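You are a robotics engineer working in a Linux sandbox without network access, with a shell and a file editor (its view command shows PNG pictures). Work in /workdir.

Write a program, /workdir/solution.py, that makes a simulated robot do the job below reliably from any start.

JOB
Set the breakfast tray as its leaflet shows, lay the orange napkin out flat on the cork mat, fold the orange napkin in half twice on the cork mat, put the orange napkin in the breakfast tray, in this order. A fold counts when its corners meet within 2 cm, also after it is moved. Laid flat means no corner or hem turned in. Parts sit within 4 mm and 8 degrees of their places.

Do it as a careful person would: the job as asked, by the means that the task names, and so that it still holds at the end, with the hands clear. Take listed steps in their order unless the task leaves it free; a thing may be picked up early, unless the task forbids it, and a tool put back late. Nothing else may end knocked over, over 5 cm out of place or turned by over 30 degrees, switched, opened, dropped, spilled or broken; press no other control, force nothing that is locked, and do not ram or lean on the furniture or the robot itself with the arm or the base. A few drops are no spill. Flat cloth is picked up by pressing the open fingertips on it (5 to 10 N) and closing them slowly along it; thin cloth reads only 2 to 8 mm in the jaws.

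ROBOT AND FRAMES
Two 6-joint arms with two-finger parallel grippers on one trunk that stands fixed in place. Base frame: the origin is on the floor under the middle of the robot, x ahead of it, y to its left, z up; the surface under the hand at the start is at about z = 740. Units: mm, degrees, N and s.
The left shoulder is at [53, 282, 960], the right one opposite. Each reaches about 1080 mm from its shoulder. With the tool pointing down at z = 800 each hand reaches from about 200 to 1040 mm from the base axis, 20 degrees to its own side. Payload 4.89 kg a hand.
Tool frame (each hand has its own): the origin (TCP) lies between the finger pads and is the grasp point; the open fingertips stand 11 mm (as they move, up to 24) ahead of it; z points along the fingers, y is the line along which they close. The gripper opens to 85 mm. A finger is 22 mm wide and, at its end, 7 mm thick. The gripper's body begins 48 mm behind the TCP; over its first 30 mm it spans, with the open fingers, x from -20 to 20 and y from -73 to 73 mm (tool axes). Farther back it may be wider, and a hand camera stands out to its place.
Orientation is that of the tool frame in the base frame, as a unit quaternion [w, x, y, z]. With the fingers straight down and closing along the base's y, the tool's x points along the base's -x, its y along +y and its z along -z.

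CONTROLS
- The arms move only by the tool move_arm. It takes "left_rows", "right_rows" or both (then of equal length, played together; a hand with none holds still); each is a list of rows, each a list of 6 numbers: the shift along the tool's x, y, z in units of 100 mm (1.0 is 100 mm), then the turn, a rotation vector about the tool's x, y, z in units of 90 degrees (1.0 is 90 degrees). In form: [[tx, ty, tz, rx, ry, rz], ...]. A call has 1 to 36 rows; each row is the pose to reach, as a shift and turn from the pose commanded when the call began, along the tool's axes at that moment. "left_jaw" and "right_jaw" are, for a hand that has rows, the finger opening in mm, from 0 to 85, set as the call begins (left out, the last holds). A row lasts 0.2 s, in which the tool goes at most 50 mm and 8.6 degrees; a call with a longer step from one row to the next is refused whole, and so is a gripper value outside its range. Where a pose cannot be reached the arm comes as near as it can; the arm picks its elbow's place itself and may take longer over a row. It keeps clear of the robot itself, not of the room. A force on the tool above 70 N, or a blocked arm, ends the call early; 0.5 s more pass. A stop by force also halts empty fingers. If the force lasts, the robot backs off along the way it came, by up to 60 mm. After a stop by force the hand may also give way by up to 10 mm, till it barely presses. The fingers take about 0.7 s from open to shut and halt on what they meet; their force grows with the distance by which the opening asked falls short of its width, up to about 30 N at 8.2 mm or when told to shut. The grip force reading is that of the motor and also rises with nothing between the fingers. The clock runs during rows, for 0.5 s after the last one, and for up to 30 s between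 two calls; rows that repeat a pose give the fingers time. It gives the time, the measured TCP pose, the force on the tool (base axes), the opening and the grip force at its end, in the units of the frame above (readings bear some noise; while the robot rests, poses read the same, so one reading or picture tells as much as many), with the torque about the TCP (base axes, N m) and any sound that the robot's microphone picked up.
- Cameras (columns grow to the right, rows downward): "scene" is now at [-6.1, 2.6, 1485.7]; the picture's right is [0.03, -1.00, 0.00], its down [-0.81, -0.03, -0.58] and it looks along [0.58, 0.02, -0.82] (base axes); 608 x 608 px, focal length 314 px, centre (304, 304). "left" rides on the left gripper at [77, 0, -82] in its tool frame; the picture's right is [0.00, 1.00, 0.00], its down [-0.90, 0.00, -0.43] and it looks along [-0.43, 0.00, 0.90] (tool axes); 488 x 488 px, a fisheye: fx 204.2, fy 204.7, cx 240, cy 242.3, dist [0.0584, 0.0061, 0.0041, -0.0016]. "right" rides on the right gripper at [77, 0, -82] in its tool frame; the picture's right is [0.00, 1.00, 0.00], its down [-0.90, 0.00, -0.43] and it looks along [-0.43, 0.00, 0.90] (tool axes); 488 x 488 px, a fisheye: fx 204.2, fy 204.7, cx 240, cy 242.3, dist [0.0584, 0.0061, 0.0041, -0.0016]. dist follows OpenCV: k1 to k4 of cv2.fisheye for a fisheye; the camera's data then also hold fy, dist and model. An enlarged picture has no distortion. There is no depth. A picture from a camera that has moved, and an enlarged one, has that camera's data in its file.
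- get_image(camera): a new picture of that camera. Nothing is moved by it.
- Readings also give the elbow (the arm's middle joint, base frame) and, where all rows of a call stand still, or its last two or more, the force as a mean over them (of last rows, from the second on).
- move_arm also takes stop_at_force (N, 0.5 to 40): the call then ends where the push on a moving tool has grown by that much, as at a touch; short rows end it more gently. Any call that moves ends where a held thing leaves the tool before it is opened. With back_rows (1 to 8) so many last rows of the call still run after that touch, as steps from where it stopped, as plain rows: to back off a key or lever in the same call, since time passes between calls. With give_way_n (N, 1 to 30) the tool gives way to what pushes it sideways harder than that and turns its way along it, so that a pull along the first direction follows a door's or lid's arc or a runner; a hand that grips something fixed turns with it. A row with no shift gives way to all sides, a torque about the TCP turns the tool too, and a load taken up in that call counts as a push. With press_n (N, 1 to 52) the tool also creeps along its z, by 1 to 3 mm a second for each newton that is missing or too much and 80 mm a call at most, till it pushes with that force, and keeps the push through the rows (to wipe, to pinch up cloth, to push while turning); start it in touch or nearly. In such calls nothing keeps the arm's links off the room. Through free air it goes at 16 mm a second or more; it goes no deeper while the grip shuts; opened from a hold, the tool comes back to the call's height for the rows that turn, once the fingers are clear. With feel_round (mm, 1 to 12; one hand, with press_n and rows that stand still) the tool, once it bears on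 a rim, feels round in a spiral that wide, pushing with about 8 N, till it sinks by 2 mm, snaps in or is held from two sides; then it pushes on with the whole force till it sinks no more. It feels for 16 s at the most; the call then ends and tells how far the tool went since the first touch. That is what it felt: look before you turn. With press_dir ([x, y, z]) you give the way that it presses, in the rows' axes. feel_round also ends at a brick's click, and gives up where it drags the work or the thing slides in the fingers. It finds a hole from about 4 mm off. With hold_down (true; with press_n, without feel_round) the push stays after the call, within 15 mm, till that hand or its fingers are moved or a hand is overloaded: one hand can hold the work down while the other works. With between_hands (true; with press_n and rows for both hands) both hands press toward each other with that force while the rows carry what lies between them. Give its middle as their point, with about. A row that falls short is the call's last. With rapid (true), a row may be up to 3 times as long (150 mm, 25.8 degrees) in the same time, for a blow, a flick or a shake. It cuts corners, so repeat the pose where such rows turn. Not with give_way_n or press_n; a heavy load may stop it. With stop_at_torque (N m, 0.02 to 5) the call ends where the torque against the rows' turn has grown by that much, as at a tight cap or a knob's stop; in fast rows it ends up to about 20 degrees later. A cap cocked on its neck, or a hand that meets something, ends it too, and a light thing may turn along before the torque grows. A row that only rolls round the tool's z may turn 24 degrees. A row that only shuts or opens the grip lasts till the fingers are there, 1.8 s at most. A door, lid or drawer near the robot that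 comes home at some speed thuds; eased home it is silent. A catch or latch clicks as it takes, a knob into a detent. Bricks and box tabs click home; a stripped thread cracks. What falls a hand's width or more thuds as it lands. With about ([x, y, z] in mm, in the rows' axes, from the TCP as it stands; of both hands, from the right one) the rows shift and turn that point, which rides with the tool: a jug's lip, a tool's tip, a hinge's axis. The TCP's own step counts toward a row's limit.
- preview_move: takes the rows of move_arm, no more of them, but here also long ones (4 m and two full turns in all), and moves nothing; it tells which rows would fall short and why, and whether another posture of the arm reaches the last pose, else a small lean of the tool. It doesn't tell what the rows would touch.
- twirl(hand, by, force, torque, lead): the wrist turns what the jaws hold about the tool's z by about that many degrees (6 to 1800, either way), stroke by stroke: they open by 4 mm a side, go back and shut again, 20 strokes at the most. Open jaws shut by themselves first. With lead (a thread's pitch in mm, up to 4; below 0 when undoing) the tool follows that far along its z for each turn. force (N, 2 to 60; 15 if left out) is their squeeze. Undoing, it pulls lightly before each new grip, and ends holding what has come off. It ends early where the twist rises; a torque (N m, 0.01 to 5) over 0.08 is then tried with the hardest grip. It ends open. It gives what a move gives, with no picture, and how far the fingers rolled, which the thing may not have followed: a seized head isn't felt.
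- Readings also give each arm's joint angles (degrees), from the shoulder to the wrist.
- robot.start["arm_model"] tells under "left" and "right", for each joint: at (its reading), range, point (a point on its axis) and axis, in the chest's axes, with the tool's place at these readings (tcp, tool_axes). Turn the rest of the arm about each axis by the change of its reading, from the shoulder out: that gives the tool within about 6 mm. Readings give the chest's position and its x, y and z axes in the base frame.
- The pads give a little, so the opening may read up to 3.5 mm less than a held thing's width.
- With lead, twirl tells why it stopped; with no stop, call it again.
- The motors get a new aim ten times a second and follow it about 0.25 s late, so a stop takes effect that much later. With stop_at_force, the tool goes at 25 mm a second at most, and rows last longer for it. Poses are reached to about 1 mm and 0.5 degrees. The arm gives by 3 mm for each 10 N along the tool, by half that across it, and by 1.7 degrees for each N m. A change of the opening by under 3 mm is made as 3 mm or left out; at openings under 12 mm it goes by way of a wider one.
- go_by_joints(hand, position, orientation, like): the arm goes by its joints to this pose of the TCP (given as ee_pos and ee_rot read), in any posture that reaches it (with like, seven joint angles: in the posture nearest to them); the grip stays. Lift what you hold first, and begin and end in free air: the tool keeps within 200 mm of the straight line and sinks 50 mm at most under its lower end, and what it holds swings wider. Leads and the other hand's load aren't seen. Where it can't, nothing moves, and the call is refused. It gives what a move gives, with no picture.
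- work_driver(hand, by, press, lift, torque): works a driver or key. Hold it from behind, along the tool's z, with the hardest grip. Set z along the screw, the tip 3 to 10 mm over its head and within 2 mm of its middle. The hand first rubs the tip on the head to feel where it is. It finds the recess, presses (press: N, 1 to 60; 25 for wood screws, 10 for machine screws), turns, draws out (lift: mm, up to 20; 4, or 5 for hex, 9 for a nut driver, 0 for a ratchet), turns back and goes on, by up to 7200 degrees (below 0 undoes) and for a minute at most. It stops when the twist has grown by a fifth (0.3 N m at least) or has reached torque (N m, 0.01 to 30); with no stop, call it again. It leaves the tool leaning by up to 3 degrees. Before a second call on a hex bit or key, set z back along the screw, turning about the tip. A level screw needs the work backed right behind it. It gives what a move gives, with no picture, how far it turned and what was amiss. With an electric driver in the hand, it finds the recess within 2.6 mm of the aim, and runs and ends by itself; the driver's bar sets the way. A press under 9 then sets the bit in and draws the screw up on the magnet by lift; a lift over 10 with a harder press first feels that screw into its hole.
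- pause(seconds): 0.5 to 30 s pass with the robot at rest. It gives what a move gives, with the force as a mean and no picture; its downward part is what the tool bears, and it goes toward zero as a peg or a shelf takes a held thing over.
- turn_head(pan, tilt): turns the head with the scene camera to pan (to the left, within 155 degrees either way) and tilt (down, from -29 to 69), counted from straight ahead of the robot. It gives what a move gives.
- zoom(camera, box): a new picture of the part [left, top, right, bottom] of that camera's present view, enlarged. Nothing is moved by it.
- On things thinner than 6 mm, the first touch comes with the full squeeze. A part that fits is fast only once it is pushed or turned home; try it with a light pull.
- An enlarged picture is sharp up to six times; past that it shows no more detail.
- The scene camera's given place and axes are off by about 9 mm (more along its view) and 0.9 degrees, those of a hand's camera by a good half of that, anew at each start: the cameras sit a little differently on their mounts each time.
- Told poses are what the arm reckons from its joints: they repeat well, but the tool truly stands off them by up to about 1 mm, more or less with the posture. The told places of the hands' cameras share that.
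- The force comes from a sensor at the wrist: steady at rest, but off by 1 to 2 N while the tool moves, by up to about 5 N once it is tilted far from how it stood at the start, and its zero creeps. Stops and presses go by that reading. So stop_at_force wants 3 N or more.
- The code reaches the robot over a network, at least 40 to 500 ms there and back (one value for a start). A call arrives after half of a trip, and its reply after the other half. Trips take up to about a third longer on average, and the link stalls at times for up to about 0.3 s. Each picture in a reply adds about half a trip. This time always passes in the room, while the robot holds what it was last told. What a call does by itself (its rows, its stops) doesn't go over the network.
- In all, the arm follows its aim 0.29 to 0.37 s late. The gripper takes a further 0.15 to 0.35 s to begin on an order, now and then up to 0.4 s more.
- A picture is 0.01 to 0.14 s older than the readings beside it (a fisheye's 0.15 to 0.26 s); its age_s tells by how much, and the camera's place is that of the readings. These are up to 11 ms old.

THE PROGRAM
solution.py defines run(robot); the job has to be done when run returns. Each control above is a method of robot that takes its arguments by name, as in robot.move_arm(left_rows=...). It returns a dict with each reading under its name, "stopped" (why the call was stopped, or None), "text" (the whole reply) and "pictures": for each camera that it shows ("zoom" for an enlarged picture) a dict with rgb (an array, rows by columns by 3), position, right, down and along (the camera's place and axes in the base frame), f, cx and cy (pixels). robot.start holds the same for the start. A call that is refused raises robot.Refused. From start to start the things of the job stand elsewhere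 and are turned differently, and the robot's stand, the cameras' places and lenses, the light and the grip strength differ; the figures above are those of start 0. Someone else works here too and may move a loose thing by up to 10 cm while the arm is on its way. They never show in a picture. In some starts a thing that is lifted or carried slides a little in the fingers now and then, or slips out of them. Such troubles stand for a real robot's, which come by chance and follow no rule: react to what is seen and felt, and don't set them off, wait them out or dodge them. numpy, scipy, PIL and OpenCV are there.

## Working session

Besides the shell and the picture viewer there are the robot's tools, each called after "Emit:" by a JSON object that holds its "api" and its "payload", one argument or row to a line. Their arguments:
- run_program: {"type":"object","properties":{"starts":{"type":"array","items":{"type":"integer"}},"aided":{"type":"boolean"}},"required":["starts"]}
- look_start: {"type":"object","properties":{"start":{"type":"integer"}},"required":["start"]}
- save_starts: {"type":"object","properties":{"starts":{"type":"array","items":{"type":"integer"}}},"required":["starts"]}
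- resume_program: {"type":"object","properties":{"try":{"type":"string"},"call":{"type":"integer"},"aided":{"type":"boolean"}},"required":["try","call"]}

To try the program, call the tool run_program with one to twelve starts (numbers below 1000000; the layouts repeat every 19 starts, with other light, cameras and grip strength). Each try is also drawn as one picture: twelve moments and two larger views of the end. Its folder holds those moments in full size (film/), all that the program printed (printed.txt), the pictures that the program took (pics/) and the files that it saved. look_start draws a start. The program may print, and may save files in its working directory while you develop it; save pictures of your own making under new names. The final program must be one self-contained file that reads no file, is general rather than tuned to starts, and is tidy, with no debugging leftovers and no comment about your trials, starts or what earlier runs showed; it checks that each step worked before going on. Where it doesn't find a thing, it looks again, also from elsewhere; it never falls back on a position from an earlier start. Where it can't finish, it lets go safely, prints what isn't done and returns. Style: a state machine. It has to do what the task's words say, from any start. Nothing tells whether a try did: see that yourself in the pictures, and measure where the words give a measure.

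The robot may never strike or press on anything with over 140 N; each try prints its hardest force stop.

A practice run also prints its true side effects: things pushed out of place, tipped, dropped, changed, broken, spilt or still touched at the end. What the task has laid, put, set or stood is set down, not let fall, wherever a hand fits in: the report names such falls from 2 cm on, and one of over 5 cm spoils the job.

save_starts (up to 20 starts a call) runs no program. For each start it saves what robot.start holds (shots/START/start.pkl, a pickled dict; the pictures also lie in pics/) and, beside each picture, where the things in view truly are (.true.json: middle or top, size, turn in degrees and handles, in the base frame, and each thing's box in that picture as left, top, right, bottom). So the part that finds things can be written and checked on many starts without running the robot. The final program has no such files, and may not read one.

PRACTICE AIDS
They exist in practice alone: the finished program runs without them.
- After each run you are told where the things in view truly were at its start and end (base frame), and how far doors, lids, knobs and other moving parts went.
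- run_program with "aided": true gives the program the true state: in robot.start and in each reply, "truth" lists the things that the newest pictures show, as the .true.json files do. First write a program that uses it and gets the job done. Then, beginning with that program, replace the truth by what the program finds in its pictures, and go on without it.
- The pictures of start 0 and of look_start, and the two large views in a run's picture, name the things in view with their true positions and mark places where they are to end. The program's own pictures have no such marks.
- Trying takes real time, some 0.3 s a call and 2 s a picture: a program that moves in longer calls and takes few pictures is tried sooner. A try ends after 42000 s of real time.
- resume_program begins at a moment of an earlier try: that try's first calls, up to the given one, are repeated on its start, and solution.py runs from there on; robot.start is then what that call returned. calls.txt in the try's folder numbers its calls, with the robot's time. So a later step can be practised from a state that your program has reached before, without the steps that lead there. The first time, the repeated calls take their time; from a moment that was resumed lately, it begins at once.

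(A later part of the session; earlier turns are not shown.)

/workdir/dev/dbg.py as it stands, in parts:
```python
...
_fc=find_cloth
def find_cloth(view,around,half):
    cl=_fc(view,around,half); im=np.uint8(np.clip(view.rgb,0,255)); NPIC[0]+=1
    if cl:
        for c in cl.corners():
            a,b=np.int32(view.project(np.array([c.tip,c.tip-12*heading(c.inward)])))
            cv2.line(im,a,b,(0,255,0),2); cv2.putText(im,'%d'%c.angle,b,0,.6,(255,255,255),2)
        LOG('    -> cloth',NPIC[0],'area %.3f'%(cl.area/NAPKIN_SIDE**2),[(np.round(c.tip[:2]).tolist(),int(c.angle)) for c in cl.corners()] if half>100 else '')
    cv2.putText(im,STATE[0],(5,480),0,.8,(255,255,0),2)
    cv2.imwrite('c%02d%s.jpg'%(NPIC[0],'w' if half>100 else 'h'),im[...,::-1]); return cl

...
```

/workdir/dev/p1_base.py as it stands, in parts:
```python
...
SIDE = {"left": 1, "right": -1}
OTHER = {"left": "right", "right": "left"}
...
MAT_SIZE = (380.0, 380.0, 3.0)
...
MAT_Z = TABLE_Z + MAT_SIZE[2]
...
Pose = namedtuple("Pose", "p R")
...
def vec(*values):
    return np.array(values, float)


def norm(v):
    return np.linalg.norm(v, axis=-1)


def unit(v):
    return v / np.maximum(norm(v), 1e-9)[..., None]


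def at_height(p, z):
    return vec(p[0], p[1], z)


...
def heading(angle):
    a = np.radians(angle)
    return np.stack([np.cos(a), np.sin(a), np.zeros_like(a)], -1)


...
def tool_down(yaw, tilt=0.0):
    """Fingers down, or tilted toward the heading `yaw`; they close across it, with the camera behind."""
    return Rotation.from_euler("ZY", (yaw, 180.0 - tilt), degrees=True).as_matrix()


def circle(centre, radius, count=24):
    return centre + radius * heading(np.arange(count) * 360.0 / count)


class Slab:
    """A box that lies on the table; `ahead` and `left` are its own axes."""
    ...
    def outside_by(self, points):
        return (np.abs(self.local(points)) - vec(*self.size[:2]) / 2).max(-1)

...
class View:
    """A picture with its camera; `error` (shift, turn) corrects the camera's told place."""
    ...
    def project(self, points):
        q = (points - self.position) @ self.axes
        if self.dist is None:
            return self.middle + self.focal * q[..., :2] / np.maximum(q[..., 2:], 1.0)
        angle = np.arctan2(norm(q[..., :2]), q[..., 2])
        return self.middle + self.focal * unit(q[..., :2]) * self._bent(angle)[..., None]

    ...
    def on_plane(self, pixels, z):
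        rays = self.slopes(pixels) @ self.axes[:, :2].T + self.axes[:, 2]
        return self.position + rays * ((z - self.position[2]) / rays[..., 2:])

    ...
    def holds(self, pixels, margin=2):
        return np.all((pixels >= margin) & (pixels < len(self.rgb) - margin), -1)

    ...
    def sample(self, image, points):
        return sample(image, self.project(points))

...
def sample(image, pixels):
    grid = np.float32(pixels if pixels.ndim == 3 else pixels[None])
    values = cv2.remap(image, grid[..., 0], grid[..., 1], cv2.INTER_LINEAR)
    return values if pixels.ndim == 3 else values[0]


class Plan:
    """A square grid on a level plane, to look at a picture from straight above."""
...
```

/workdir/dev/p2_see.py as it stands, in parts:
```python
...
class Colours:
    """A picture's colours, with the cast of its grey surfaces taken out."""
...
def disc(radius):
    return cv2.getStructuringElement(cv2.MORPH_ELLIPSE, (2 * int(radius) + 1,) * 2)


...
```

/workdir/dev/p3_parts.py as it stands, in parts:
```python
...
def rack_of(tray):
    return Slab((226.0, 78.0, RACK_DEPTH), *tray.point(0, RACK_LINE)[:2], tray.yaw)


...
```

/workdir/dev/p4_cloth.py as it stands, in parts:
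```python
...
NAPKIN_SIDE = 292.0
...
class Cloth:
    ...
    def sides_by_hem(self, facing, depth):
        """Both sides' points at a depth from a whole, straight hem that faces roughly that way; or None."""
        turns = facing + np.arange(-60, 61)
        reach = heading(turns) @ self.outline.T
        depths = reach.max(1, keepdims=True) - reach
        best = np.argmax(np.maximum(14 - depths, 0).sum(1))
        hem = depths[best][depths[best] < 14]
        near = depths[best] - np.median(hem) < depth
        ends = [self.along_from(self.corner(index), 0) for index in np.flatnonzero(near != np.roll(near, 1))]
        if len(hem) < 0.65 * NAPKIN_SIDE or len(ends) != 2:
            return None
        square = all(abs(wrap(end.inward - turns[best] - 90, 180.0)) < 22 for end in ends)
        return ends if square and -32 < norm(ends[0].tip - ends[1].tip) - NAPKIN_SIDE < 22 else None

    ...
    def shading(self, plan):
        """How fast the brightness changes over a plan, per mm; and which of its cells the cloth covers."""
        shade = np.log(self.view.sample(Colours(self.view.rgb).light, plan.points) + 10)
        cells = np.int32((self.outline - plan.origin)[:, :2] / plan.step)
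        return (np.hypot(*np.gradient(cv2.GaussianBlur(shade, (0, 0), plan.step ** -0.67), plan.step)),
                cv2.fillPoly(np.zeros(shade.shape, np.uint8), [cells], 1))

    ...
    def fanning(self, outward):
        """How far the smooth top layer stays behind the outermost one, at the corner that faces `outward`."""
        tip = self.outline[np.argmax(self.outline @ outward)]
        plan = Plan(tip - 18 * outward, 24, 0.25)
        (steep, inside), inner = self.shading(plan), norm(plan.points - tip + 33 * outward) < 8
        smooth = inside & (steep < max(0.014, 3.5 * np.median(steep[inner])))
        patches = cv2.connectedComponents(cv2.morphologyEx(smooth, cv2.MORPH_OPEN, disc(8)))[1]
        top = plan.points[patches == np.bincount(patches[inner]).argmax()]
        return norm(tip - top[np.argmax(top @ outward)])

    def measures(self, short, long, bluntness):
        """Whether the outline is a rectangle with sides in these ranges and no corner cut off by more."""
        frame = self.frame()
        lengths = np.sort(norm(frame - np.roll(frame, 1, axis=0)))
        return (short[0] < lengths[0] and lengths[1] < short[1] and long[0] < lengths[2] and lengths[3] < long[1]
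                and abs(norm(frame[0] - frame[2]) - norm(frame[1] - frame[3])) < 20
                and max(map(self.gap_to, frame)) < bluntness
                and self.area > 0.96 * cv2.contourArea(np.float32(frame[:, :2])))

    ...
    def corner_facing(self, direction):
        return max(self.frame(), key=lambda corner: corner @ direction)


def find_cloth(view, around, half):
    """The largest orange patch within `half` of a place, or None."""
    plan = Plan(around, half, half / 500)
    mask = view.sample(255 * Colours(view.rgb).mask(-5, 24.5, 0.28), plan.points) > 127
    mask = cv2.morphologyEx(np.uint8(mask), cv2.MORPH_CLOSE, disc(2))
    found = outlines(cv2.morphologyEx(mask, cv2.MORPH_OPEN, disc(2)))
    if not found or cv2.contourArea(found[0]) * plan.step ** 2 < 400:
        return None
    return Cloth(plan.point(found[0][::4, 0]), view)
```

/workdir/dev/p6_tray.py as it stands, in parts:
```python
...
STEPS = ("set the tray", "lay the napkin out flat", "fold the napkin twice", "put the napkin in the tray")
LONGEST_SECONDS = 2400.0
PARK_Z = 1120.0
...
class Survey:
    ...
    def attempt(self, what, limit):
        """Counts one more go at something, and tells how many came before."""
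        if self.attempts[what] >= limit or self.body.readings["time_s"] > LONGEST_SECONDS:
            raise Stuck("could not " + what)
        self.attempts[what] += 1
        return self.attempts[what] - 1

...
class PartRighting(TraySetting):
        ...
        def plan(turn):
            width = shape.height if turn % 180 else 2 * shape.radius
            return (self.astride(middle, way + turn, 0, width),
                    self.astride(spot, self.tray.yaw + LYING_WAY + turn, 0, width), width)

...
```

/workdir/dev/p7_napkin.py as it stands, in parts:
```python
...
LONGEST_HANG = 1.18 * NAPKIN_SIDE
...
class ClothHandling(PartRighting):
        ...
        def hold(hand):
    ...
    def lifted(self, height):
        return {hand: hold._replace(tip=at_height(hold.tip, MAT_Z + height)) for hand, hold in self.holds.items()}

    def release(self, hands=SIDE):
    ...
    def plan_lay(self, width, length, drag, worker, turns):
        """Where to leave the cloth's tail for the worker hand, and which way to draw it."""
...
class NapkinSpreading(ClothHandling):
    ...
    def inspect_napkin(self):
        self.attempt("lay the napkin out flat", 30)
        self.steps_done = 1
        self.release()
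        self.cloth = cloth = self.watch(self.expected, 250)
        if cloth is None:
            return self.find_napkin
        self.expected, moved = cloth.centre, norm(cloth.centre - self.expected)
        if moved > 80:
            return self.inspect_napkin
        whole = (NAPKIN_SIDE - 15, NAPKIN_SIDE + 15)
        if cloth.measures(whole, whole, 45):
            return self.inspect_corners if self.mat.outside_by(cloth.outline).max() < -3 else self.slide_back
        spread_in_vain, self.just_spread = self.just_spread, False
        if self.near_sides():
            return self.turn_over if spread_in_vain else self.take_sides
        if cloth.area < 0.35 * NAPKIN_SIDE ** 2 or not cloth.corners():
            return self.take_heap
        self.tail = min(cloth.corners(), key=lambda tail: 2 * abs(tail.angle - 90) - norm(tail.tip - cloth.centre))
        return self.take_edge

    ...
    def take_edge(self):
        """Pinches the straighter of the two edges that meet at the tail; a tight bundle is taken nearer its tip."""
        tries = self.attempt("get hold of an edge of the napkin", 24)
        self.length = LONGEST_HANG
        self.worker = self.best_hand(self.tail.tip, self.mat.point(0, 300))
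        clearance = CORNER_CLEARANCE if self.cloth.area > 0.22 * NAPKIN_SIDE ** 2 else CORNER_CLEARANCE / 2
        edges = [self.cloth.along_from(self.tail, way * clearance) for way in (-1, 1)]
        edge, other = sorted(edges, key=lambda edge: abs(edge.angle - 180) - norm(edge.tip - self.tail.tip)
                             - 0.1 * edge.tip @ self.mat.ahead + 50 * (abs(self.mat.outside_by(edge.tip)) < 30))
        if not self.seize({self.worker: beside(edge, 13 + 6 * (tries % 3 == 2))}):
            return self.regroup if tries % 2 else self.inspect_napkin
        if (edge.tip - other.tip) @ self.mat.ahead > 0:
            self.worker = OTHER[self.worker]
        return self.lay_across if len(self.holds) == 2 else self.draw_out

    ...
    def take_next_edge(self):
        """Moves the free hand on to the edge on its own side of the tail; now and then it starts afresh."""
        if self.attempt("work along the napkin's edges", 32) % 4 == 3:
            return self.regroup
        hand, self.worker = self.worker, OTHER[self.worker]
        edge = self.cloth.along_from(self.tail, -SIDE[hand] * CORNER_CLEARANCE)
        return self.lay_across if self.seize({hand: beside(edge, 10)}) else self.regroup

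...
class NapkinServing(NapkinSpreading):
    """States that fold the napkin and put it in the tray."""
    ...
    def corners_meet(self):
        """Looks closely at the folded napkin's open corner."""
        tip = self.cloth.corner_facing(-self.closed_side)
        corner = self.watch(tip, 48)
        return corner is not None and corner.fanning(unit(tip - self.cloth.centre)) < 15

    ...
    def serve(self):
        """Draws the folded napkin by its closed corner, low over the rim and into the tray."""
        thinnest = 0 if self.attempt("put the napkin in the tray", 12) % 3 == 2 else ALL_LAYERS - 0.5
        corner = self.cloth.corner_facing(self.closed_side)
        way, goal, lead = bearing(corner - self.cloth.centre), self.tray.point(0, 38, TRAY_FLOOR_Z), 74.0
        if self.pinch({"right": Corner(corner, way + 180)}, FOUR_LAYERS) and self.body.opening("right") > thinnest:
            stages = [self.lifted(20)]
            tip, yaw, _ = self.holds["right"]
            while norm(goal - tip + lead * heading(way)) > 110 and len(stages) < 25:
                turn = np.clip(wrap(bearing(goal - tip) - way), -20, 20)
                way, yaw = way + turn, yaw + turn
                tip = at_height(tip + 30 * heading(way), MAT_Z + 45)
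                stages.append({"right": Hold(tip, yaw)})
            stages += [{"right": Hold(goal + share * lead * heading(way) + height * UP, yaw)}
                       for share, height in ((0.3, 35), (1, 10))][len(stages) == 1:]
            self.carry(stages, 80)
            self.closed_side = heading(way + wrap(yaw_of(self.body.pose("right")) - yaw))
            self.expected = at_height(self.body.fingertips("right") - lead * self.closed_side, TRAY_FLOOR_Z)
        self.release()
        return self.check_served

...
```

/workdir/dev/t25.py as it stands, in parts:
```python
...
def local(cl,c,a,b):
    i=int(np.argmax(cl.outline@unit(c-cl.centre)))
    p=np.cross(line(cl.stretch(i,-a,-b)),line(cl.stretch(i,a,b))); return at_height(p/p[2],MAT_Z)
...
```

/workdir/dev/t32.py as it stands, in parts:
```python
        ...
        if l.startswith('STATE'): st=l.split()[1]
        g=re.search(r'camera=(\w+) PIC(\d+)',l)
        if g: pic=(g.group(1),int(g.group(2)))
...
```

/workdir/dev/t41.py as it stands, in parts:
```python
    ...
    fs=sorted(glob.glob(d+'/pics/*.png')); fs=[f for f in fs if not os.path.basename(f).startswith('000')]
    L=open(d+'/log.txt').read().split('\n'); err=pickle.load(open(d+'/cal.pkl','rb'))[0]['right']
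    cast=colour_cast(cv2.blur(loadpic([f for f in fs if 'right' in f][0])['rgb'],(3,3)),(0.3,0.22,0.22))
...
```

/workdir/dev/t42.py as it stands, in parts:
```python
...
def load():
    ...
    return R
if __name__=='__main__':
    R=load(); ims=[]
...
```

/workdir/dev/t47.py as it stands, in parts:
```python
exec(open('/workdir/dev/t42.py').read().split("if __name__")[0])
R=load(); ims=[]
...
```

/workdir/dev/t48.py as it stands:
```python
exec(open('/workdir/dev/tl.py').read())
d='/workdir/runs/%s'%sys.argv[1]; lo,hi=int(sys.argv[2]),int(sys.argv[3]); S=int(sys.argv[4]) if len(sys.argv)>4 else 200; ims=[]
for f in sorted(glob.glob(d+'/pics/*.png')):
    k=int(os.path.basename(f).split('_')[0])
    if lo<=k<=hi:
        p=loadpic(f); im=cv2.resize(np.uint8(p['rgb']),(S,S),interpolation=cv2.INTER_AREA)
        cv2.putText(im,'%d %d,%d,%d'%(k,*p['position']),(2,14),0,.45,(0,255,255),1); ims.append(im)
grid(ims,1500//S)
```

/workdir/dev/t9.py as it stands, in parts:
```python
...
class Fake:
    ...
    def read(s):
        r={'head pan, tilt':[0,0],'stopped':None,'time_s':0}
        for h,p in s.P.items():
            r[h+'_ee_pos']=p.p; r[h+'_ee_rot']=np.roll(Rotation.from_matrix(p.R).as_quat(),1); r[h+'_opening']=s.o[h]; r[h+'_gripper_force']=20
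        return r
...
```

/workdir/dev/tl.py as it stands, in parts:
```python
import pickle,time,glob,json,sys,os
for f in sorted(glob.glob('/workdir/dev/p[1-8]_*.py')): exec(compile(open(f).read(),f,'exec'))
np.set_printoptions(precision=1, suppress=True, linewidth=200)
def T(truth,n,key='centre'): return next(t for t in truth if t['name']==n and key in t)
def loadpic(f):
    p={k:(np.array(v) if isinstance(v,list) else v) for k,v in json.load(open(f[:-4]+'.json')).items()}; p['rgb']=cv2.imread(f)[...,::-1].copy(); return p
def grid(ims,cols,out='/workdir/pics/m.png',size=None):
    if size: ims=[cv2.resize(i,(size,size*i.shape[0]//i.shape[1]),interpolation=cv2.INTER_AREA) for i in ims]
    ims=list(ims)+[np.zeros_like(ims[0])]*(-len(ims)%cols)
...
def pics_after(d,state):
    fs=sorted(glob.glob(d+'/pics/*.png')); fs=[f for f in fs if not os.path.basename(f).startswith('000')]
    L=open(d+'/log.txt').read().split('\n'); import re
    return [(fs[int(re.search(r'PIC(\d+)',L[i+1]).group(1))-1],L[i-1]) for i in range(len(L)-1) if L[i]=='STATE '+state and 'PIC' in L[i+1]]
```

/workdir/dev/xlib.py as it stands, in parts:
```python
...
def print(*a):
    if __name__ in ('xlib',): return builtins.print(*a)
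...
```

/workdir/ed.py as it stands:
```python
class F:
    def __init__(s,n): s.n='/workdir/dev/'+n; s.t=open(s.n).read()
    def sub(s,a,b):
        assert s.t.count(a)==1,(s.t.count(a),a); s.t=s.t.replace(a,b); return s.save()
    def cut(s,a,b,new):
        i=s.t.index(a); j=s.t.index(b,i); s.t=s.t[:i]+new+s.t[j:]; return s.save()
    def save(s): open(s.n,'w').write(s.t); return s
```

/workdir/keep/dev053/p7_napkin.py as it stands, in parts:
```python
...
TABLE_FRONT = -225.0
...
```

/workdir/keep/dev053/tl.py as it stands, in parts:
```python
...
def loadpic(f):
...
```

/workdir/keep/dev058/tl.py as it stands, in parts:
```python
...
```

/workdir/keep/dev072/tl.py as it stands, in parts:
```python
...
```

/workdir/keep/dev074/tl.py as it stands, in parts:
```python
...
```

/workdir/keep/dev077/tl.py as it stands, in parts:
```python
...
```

View /workdir/pics/m.png

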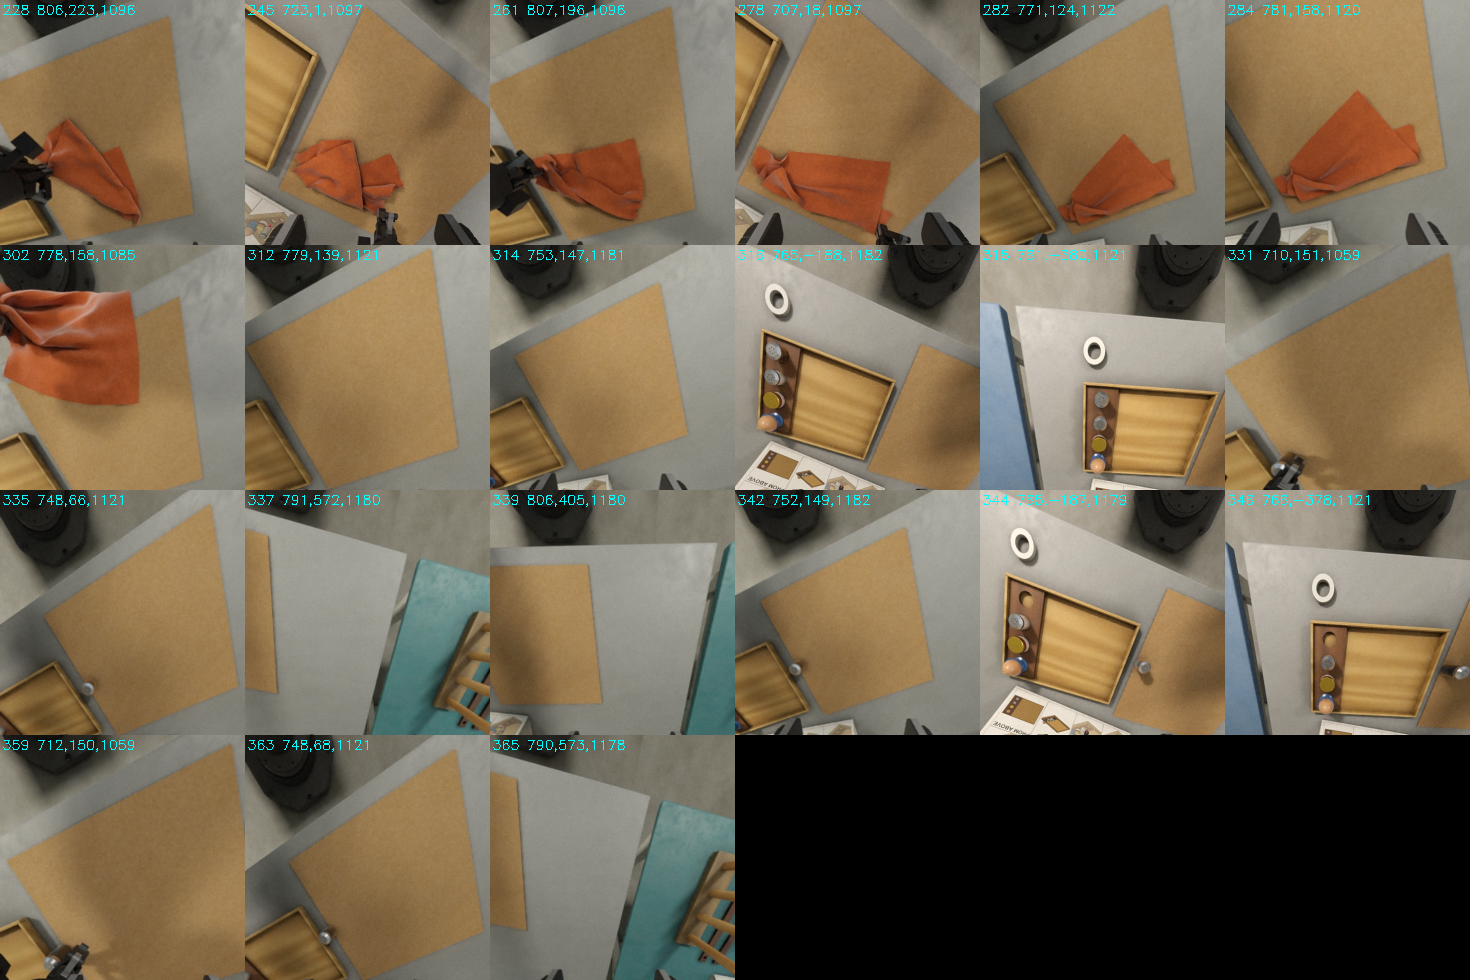

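```bash
cd /workdir && cat > dev/t49.py <<'E'
import glob,re
rows=[]
for f in sorted(glob.glob('runs/0[5-7]*/log.txt')):
    S=open(f).read().split('STATE ')
    for i,s in enumerate(S[:-3]):
        if s.startswith('take_sides') and S[i-1].startswith('inspect_napkin') and S[i+1].startswith('spread'):
            a=re.findall(r'area ([\d.]+)',S[i-1]); o=re.findall(r'\]\] ([\d.]+) ',''.join(S[i-3:i]))
            nxt=S[i+2].split('\n')[0]; b=re.findall(r'area ([\d.]+)',S[i+1]); c=re.findall(r'area ([\d.]+)',S[i+3])
            if a: rows.append((float(a[-1]),o[-1] if o else '',nxt[:7],b[-1][:4] if b else '',c[-1][:4] if c else '',f[5:17]))
rows.sort()
print(len(rows))
for r in rows[:26]: print(*r)
print('regroups above:',[r for r in rows[26:] if r[2]=='regroup'])
E
python3 dev/t49.py; grep -n "def rack_of" -A6 dev/p*.py; grep -n "class Slab" -A32 dev/p2_see.py dev/p1_base.py | cut -d- -f3- ; grep -n "find_cloth" dev/p*.py; grep -n "TABLE_FRONT =" dev/p*.py
```

```text
116
0.444 0.43 regroup 0.03 0.46 078_start212
0.501 0.48 slide_b 0.57 0.88 072_start143
0.513 0.5 slide_b 0.69 1.00 079_start314
0.514 0.49 slide_b 0.65 1.00 053_start93/
0.541 0.52 slide_b 0.66 0.99 078_start211
0.557 0.53 slide_b 0.63 1.00 053_start90/
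0.561 0.52 slide_b 0.63 0.95 073_start142
0.562 0.53 slide_b 0.59 1.00 078_start295
0.563 0.53 slide_b 0.65 1.01 078_start224
0.566 0.54 slide_b 0.71 1.01 078_start238
0.569 0.54 slide_b 0.71 1.01 078_start224
0.575 0.54 slide_b 0.64 1.01 053_start80/
0.576 0.55 slide_b 0.63 0.99 053_start76/
0.584 0.57 slide_b 0.63 1.00 053_start86/
0.591 0.56 slide_b 0.67 1.00 072_start133
0.596 0.57 regroup 0.38 0.34 079_start309
0.598 0.56 slide_b 0.67 0.99 078_start209
0.603 0.57 slide_b 0.63 1.00 072_start101
0.614 0.58 slide_b 0.64 0.99 058_start131
0.614 0.58 slide_b 0.67 1.01 079_start307
0.619 0.58 slide_b 0.66 1.01 079_start315
0.619 0.59 slide_b 0.65 1.00 053_start91/
0.632 0.6 slide_b 0.63 0.98 072_start136
0.634 0.6 slide_b 0.68 1.01 079_start304
0.641 0.61 slide_b 0.66 1.02 078_start220
0.641 0.61 slide_b 0.67 1.01 072_start137
regroups above: [(0.674, '0.63', 'regroup', '', '0.39', '079_start314')]
dev/p3_parts.py:37:def rack_of(tray):
dev/p3_parts.py-38-    return Slab((226.0, 78.0, RACK_DEPTH), *tray.point(0, RACK_LINE)[:2], tray.yaw)
dev/p3_parts.py-39-
dev/p3_parts.py-40-
dev/p3_parts.py-41-def feature_vertices(kind, foot):
dev/p3_parts.py-42-    """The egg's shell, or the top rim of any other thing."""
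dev/p3_parts.py-43-    shape = SHAPES[kind]
dev/p1_base.py:78:class Slab:
    """A box that lies on the table; `ahead` and `left` are its own axes."""

    def __init__(self, size, x, y, yaw):
        self.size, self.place, self.yaw = size, vec(x, y, yaw), yaw
        self.centre = vec(x, y, TABLE_Z)
        self.ahead, self.left = heading(yaw), heading(yaw + 90.0)

    def point(self, ahead, left, z=TABLE_Z):
        return at_height(self.centre + ahead * self.ahead + left * self.left, z)

    def local(self, points):
        return (points - self.centre) @ np.column_stack([self.ahead, self.left])

    def outside_by(self, points):
        return (np.abs(self.local(points)) - vec(*self.size[:2]) / 2).max(-1)

    def vertices(self):
        a, b, h = self.size
        return np.array([self.point(i * a / 2, j * b / 2, TABLE_Z + k * h)
                         for i in (-1, 1) for j in (-1, 1) for k in (0, 1)])


# ----------------------------------------------------------------- cameras

class View:
    """A picture with its camera; `error` (shift, turn) corrects the camera's told place."""

    def __init__(self, picture, error=(0.0,) * 6):
        self.picture, self.rgb = picture, picture["rgb"]
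        told = np.column_stack([picture["right"], picture["down"], picture["along"]])
        self.position = picture["position"] + told @ error[:3]
        self.axes = told @ Rotation.from_rotvec(np.radians(error[3:])).as_matrix()
dev/p4_cloth.py:145:def find_cloth(view, around, half):
dev/p7_napkin.py:96:        return find_cloth(self.body.zoom(hand, circle(around, half)), around, 1.3 * half)
dev/p7_napkin.py:323:        return (find_cloth(self.body.zoom(hand, circle(tip, 85)), tip, 55) or self.cloth).gap_to(tip)
dev/p1_base.py:23:TABLE_FRONT = -225.0  # ahead of the mat's middle
```

```bash
cd /workdir && python3 dev/t48.py 080_start329 495 545 245
```

```text
(no output)
```

View /workdir/pics/m.png

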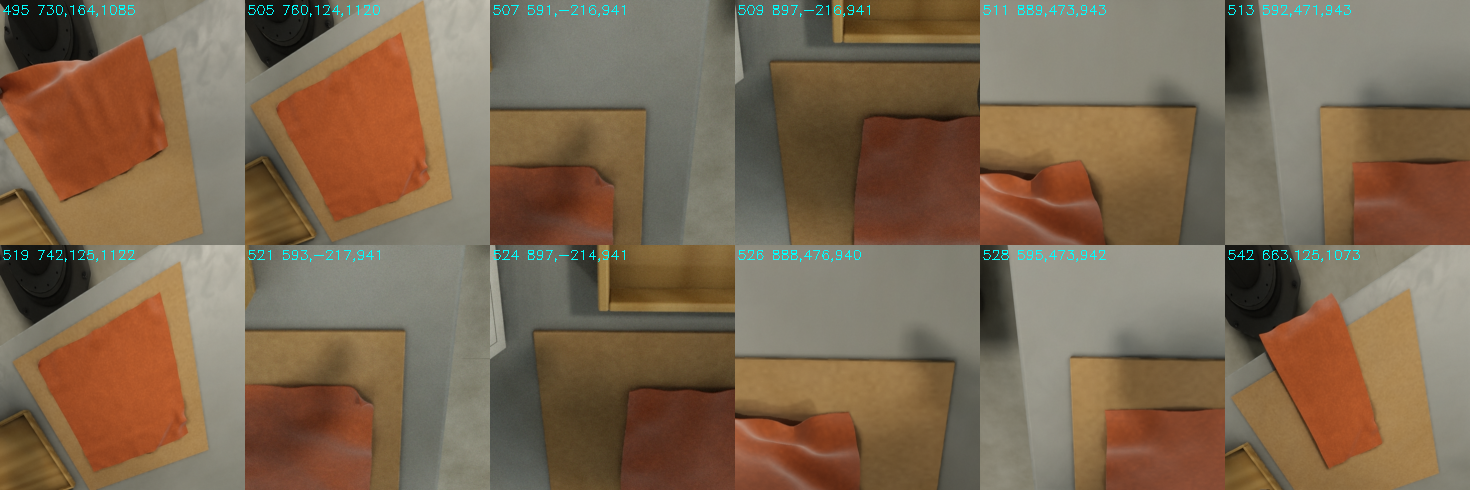

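```bash
cd /workdir && for s in 307 313 333 304; do echo == $s; awk '/STATE serve/{p=1} p' runs/079_start$s/log.txt | grep -v "TEXT\|cloth\|zoom" | grep -B0 "STATE\|r_jaw=0\|r_rows=4 \|nap \|FANN" | sed 's/move_arm//; s/ r[0-9]*\]/]/' | cut -c1-110 | awk '/nap /{n=$0; next} /STATE|FANN/{if(n)print n; n=""} {print}'; done; ls runs/079_start313/*h.jpg | tail -2
```

```text
== 307
STATE serve
--
--
--
  [319 616.1s]  r_rows=3 r_jaw=0.0 | r [646.6, 62.5, 769.5] o2.0 g28.0 F[-1.3, -2.5, 7.1]
  [320 617.6s]  r_rows=4 | r [646.4, 62.7, 780.2] o2.0 g27.3 F[0.6, -0.4, 0.1]
--
--
     nap [[764, 182, 744], [763, 188, 746], [765, 181, 756], [761, 179, 744]] 0.26 761.0
STATE check_served
--
STATE serve
--
  [331 639.2s]  r_rows=3 r_jaw=0.0 | r [646.4, 65.3, 769.7] o3.6 g6.4 F[-1.5, -3.3, 8.9]
  [332 640.8s]  r_rows=4 | r [646.3, 66.2, 779.4] o2.5 g3.2 F[0.9, -0.3, 0.1]
--
--
--
     nap [[689, -129, 749], [684, -129, 750], [687, -135, 759], [689, -131, 747]] 0.26 766.0
STATE check_served
--
FANNING 8.0
== 313
STATE serve
--
--
--
  [357 738.4s]  r_rows=3 r_jaw=0.0 | r [738.1, 25.4, 769.3] o4.1 g4.7 F[-0.5, -0.8, 6.6]
  [358 740.7s]  r_rows=4 | r [738.2, 24.6, 780.0] o1.9 g22.3 F[1.0, -0.6, -0.1]
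--
--
     nap [[859, 156, 747], [858, 146, 745], [859, 147, 744], [851, 147, 747]] 0.25 783.0
STATE check_served
--
STATE serve
--
--
  [369 763.8s]  r_rows=3 r_jaw=0.0 | r [735.2, 24.8, 768.9] o3.7 g2.5 F[-2.4, -1.7, 5.6]
  [370 766.2s]  r_rows=4 | r [734.8, 24.9, 780.2] o1.9 g22.4 F[0.2, -0.4, 0.1]
--
--
     nap [[860, 155, 748], [859, 146, 745], [860, 148, 744], [852, 147, 748]] 0.25 782.0
STATE check_served
--
STATE serve
--
--
--
--
  [381 790.3s]  r_rows=3 r_jaw=0.0 | r [735.4, 22.1, 768.8] o3.3 g8.1 F[-1.5, -2.9, 7.2]
  [382 792.0s]  r_rows=4 | r [736.2, 22.3, 779.8] o2.2 g7.6 F[0.3, -0.7, 0.8]
--
--
--
     nap [[788, -177, 750], [792, -171, 749], [790, -169, 747], [794, -187, 751]] 0.25 776.0
STATE check_served
--
FANNING 10.5
== 333
STATE serve
--
--
  [335 762.1s]  r_rows=3 r_jaw=0.0 | r [489.5, 75.3, 768.5] o4.0 g9.8 F[-2.6, -2.7, 8.0]
  [336 764.1s]  r_rows=4 | r [489.5, 76.3, 779.4] o4.0 g9.5 F[-0.2, 0.4, -0.6]
--
--
--
     nap [[444, -121, 757], [449, -125, 747], [448, -122, 748], [445, -119, 755]] 0.26 768.0
STATE check_served
--
STATE serve
--
--
--
  [348 795.2s]  r_rows=3 r_jaw=0.0 | r [487.2, -291.4, 771.6] o3.7 g13.3 F[0.0, -1.5, 6.2]
  [349 797.2s]  r_rows=4 | r [486.6, -290.3, 783.6] o3.7 g12.7 F[-0.1, 0.1, -0.1]
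  [350 799.1s]  r_rows=4 | r [504.1, -294.9, 779.7] o3.7 g13.5 F[-0.4, 0.7, 0.7]
--
--
     nap [[427, -146, 757], [433, -149, 747], [431, -146, 748], [428, -144, 755]] 0.25 767.0
STATE check_served
--
FANNING 4.5
== 304
STATE serve
--
--
--
  [466 1004.4s]  r_rows=3 r_jaw=0.0 | r [693.9, 74.4, 768.7] o4.0 g9.1 F[-2.2, -3.3, 8.8]
  [467 1006.0s]  r_rows=4 | r [693.3, 75.1, 778.3] o4.0 g9.1 F[0.2, 0.1, -0.6]
--
--
--
     nap [[694, -163, 748], [695, -167, 747], [695, -161, 752], [706, -172, 754]] 0.26 765.0
STATE check_served
--
FANNING 8.9
runs/079_start313/c22h.jpg
runs/079_start313/c29h.jpg
```

```bash
cd /workdir && cat > dev/t50.py <<'E'
exec(open('/workdir/dev/tl.py').read())
import re,json
ims=[]
for d in sorted(glob.glob('/workdir/runs/079_*')):
    fs=[f for f in sorted(glob.glob(d+'/pics/*.png')) if not os.path.basename(f).startswith('000')]
    L=open(d+'/log.txt').read().split('\n'); cal=pickle.load(open(d+'/cal.pkl','rb')); nap=None
    for i,l in enumerate(L):
        if l.startswith('     nap'): nap=np.array(json.loads(l[9:l.rindex(']')+1]))+.5
        m=re.search(r'camera=(\w+) PIC(\d+)',l)
        if m: cam,k=m.group(1),int(m.group(2))
        if l.startswith('FANNING'):
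            g=norm(nap[:,None]-nap).max()
            if g<12.5: continue
            p=loadpic(fs[k-1]); im=np.uint8(p['rgb']).copy(); v=View(p,cal[0][cam])
            sh=np.log(np.float32(im).mean(-1)+10); gr=np.hypot(*np.gradient(cv2.GaussianBlur(sh,(0,0),2.5)))*4
            gr=np.uint8(np.clip(gr*5000,0,255))[...,None].repeat(3,2)
            for q in v.project(nap): cv2.circle(gr,np.int32(q),4,(255,0,0),2)
            c=np.int32(v.project(nap).mean(0)); cut=lambda a:cv2.getRectSubPix(a,(260,260),tuple(map(float,c)))
            im=cut(im); cv2.putText(im,'%s %.0f %s'%(d[-3:],g,l[8:]),(5,25),0,.8,(255,255,0),2); ims+=[im,cut(gr)]
grid(ims,8,size=185)
E
python3 dev/t50.py
```

```text
(no output)
```

View /workdir/pics/m.png

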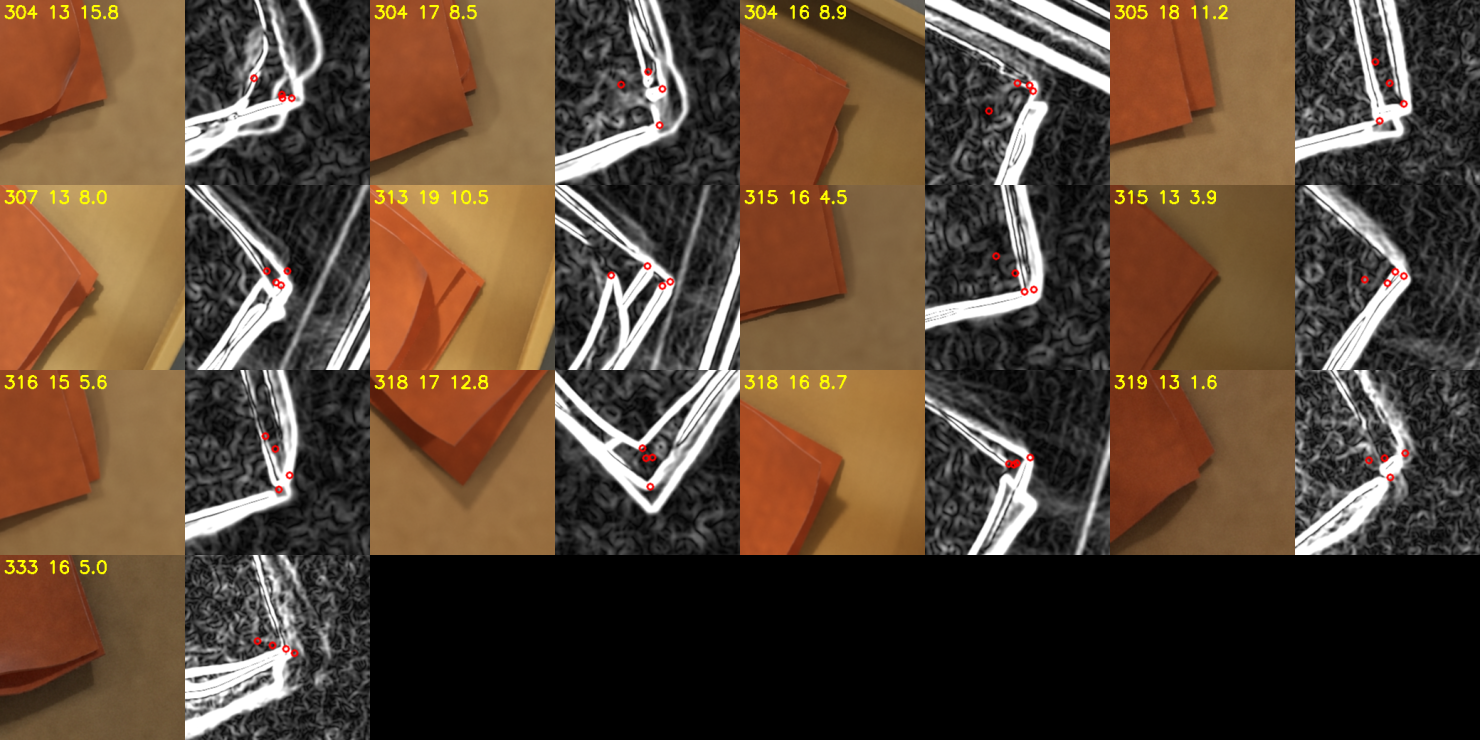

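```bash
cd /workdir && cat > _e.py <<'E'
from ed import F
F('p4_cloth.py').cut('''        plan = Plan(tip - 18 * outward''','''    def measures(self''','''        plan, radius = Plan(tip - 20 * outward, 30, 0.25), 5.0
        (steep, inside), inner = self.shading(plan), norm(plan.points - tip + 35 * outward) < 8
        smooth = inside & (steep < max(0.014, 3.5 * np.median(steep[inner])))
        patches = cv2.connectedComponents(cv2.erode(smooth, disc(radius / plan.step)))[1]
        top = plan.points[patches == np.bincount(patches[inner], patches[inner] > 0).argmax()]
        return norm(tip - top[np.argmax(top @ outward)] - radius * np.sqrt(2) * outward)

''')
E
python3 _e.py; cat > dev/t51.py <<'E'
exec(open('/workdir/dev/t42.py').read().split("if __name__")[0])
import re,json
rows=[]
for r in load():
    if r['tag']=='folded': continue
    tip=at_height(r['tip'],748 if r['tag']=='served' else 745); L=r['loc']; top=L[np.argmax(L[:,2])]; far=L[np.argmax(L[:,0]+L[:,1])]
    rows.append((find_cloth(r['views']['top'],tip,62).fanning(heading(r['out'])),r['gap'],r['start']+r['tag'][0]))
for d in sorted(glob.glob('/workdir/runs/079_*')):
    fs=[f for f in sorted(glob.glob(d+'/pics/*.png')) if not os.path.basename(f).startswith('000')]
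    L=open(d+'/log.txt').read().split('\n'); cal=pickle.load(open(d+'/cal.pkl','rb')); nap=None; vs=[]
    for i,l in enumerate(L):
        if l.startswith('     nap'): nap=np.array(json.loads(l[9:l.rindex(']')+1]))+.5
        m=re.search(r'camera=(\w+) PIC(\d+)',l)
        if m: vs.append((m.group(1),int(m.group(2))))
        if l.startswith('FANNING'):
            w,v=[View(loadpic(fs[k-1]),cal[0][c]) for c,k in vs[-2:]]; z=nap[:,2].min()-1; tip=at_height(nap.mean(0),z)
            c=find_cloth(w,w.on_plane(np.array([244.,244.]),z),200); tip=c.corner_facing(tip-c.centre)
            rows.append((find_cloth(v,tip,62).fanning(unit(tip-c.centre)),norm(nap[:,None]-nap).max(),d[-3:]+'/'+l[8:]))
print(' | '.join('%.1f g%.0f %s'%r for r in sorted(rows)[::-1]))
E
python3 dev/t51.py
```

```text
23.0 g17 304/8.5 | 20.7 g19 313/10.5 | 19.3 g21 218s | 17.0 g19 257s | 15.7 g13 304/15.8 | 15.2 g13 218s | 15.2 g14 211p | 14.7 g17 257p | 13.5 g7 220s | 13.1 g34 223p | 12.7 g14 209s | 12.6 g11 295p | 12.5 g11 313/14.5 | 11.9 g17 318/12.8 | 11.6 g11 224s | 10.8 g17 219p | 10.6 g13 307/8.0 | 10.6 g6 309/6.3 | 10.3 g18 305/11.2 | 10.1 g12 309/10.8 | 9.7 g16 304/8.9 | 9.0 g10 306/3.8 | 8.6 g10 209s | 8.6 g12 307/9.3 | 8.4 g9 220p | 7.9 g16 318/8.7 | 7.8 g13 319/1.6 | 7.6 g10 220s | 7.5 g9 220p | 7.5 g17 224p | 7.2 g6 316/3.3 | 7.2 g11 219s | 7.2 g16 333/5.0 | 7.1 g18 223p | 7.0 g8 223s | 6.9 g4 224s | 6.6 g5 218s | 6.6 g7 305/4.4 | 6.6 g6 209p | 6.2 g6 209p | 5.8 g54 212s | 5.7 g12 211p | 5.6 g6 319/1.7 | 5.5 g10 295s | 5.5 g15 316/5.6 | 5.3 g10 224p | 5.2 g6 220s | 4.9 g6 209p | 4.8 g9 223s | 4.4 g10 224s | 4.1 g6 220p | 3.9 g6 209s | 3.8 g12 333/4.5 | 3.7 g12 218p | 3.5 g10 224p | 3.5 g16 315/4.5 | 3.4 g10 218p | 3.4 g13 315/3.9 | 3.3 g57 212p | 2.5 g10 211s | 2.1 g7 211s | 2.0 g6 306/2.7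 | 1.7 g14 223p | 1.1 g13 218p | 0.7 g9 223s
```

```bash
cd /workdir && cat > _e.py <<'E'
from ed import F
f=F('p4_cloth.py')
f.sub('''        if len(hem) < 0.65 * NAPKIN_SIDE or len(ends) != 2:
''','''        if len(hem) < 0.65 * NAPKIN_SIDE or len(ends) != 2 or self.area < 0.48 * NAPKIN_SIDE ** 2:
''')
f.cut('def find_cloth(','    mask = cv2.morphologyEx(np.uint8(mask)','''def find_cloth(view, around, half, rack=None):
    """The largest orange patch within `half` of a place, the red-brown rack left out; or None."""
    plan = Plan(around, half, half / 500)
    mask = view.sample(255 * Colours(view.rgb).mask(-5, 24.5, 0.28), plan.points) > 127
    if rack:
        mask &= rack.outside_by(plan.points) > 8
''')
f.sub('''* plan.step ** 2 < 400:''','''* plan.step ** 2 < (half / 5) ** 2 + 250:''')
f=F('p7_napkin.py')
f.sub('''around, 1.3 * half)''','''around, 1.3 * half, rack_of(self.tray))''')
f.sub('''        return {hand: hold._replace(tip=at_height(hold.tip, MAT_Z + height)) for hand, hold in self.holds.items()}
''','''        """The holds at a height, drawn back from the table's edge so that the cloth cannot fall past it."""
        nearest = min(self.mat.local(hold.tip)[0] for hold in self.holds.values())
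        back = max(TABLE_FRONT + 70 - nearest, 0) * self.mat.ahead
        return {hand: hold._replace(tip=at_height(hold.tip + back, MAT_Z + height)) for hand, hold in self.holds.items()}
''')
f.sub('''self.attempt("put the napkin in the tray", 12) % 3 == 2 else''','''self.attempt("put the napkin in the tray", 12) % 2 else''')
f.sub('''self.cloth.centre)) < 15''','''self.cloth.centre)) < 16''')
f.sub('''self.attempt("lay the napkin out flat", 30)''','''self.attempt("lay the napkin out flat", 45)''')
f.sub('''an edge of the napkin", 24)''','''an edge of the napkin", 36)''')
f.sub('''the napkin's edges", 32)''','''the napkin's edges", 48)''')
F('p6_tray.py').sub('LONGEST_SECONDS = 2400.0','LONGEST_SECONDS = 3600.0')
F('dbg.py').sub('''def find_cloth(view,around,half):
    cl=_fc(view,around,half);''','''def find_cloth(view,around,half,*a):
    cl=_fc(view,around,half,*a);''')
E
python3 _e.py; cat > dev/t52.py <<'E'
exec(open('/workdir/dev/tl.py').read())
for n in ('p5_body','p6_tray','p7_napkin'): exec(open('/workdir/dev/%s.py'%n).read())
class B:
    def pose(s,h): return Pose(vec(650,270*SIDE[h],1030),tool_down(0))
for m in ((763,125,0),(663,175,0),(613,-25,0),(713,25,0),(813,75,0),(463,125,0),(813,175,0),(663,-486,-45)):
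    j=NapkinServing(B()); j.mat=Slab(MAT_SIZE,*m); out=[]
    for worker in SIDE:
        j.holds={OTHER[worker]:1}; L=LONGEST_HANG
        tail,way=j.plan_lay(0,L,140,worker,range(0,360,15)); out.append('draw hang %s end %s'%(j.mat.local(tail-140*heading(way)).round(),j.mat.local(tail+L*heading(way)).round()))
        j.holds=dict.fromkeys(SIDE,1); L=.8*NAPKIN_SIDE
        tail,way=j.plan_lay(200,L,70,worker,range(-45,46,15)); out.append('X hang %s w%d'%(j.mat.local(tail-70*heading(way)).round(),way-m[2]))
    print(m,*out,sep=' | ')
E
python3 dev/t52.py | sed 's/\. / /g; s/\.\]/]/g; s/  */ /g'
```

```text
(763, 125, 0) | draw hang [-190 241] end [ 52 -178] | X hang [-151 95] w-30 | draw hang [-126 -165] end [ -1 303] | X hang [-190 -60] w0
(663, 175, 0) | draw hang [-189 159] end [ 154 -184] | X hang [-158 18] w-15 | draw hang [ 36 -135] end [-89 333] | X hang [-190 -30] w0
(613, -25, 0) | draw hang [-190 271] end [ 52 -148] | X hang [-158 48] w-15 | draw hang [ -30 -110] end [-30 375] | X hang [-121 -35] w30
(713, 25, 0) | draw hang [-189 189] end [ 154 -154] | X hang [-158 108] w-15 | draw hang [-126 -165] end [ -1 303] | X hang [-190 -30] w0
(813, 75, 0) | draw hang [-190 241] end [ 52 -178] | X hang [-139 199] w-45 | draw hang [-126 -105] end [ -1 363] | X hang [-188 -78] w15
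(463, 125, 0) | draw hang [-189 189] end [ 154 -154] | X hang [-128 18] w-15 | draw hang [ 66 -165] end [-59 303] | X hang [-121 -65] w30
(813, 175, 0) | draw hang [-190 241] end [ 52 -178] | X hang [-139 109] w-45 | draw hang [-126 -165] end [ -1 303] | X hang [-190 -60] w0
(663, -486, -45) | draw hang [-190 271] end [ 52 -148] | X hang [-169 41] w45 | draw hang [ 70 -31] end [-172 388] | X hang [-169 -79] w45
```

```bash
cd /workdir && cat > dev/t53.py <<'E'
import glob,re,pickle,numpy as np,os
n=0;runs=0
for f in sorted(glob.glob('runs/0[4-7]*/log.txt')):
    d=os.path.dirname(f)
    if not os.path.exists(d+'/cal.pkl'): continue
    m=pickle.load(open(d+'/cal.pkl','rb'))[1]; a=np.radians(m[2]); runs+=1
    S=open(f).read().split('STATE ')
    for i,s in enumerate(S):
        st=s.split('\n')[0]
        if st not in('draw_out','lay_across','spread','fold_once','serve','fold_twice'): continue
        n+=1; L=s.split('\n')
        for k,l in enumerate(L):
            if 'left the tool' in l:
                c=[x for x in L[:k] if x.startswith('  [')][-1]
                h=re.search(r'\((\w+) hand',l); hs=re.findall(r'\| (\w) \[(.*?)\] o(\S+)',c)
                o=[(x[0],round((float(x[1].split(',')[0])-m[0])*np.cos(a)+(float(x[1].split(',')[1])-m[1])*np.sin(a)),round(float(x[1].split(',')[2])-767),x[2]) for x in hs]
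                if max(x[2] for x in o)>25: print(d[5:],st,o,S[i+1].split('\n')[0] if i+1<len(S) else '')
print(runs,n)
E
python3 dev/t53.py
```

```text
040_start10 draw_out [('l', 30, 128, '0.0')] inspect_napkin
040_start14 draw_out [('r', -158, 352, '0.0')] inspect_napkin
040_start17 spread [('l', 17, 127, '0.0'), ('r', 2, 127, '2.0')] regroup
040_start30 draw_out [('l', 23, 119, '0.0')] inspect_napkin
040_start30 spread [('l', -10, 141, '2.0'), ('r', 19, 141, '0.0')] regroup
040_start9 spread [('l', -102, 142, '0.0'), ('r', -129, 142, '1.9')] regroup
045_start38 draw_out [('l', 25, 134, '0.0')] inspect_napkin
045_start38 draw_out [('l', 13, 136, '0.0')] inspect_napkin
045_start38 spread [('l', 18, 127, '0.0'), ('r', 77, 127, '1.9')] regroup
045_start39 spread [('l', -106, 128, '2.0'), ('r', -103, 127, '0.0')] regroup
045_start39 spread [('l', -99, 128, '2.0'), ('r', -84, 128, '0.0')] regroup
045_start41 fold_once [('l', 135, 86, '1.9'), ('r', -145, 87, '0.0')] regroup
045_start41 spread [('l', 118, 136, '0.0'), ('r', 5, 135, '1.9')] regroup
045_start43 spread [('l', -106, 99, '2.0'), ('r', -86, 99, '0.0')] regroup
045_start47 spread [('l', -37, 136, '1.9'), ('r', -36, 135, '0.0')] regroup
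045_start52 lay_across [('l', -64, 132, '1.6'), ('r', -107, 129, '0.0')] regroup
045_start53 spread [('l', 47, 128, '2.0'), ('r', 106, 126, '0.0')] regroup
045_start53 spread [('l', -89, 137, '2.5'), ('r', -93, 137, '0.0')] regroup
045_start53 spread [('l', -27, 129, '2.0'), ('r', 86, 127, '0.0')] regroup
045_start54 spread [('l', -93, 137, '2.0'), ('r', -94, 136, '0.0')] regroup
047_start68 lay_across [('l', -26, 83, '0.7'), ('r', -33, 86, '1.6')] take_next_edge
058_start126 lay_across [('l', -35, 254, '2.0'), ('r', -243, 253, '0.0')] regroup
058_start127 lay_across [('l', -190, 253, '1.9'), ('r', -190, 254, '1.9')] regroup
161 1330
```

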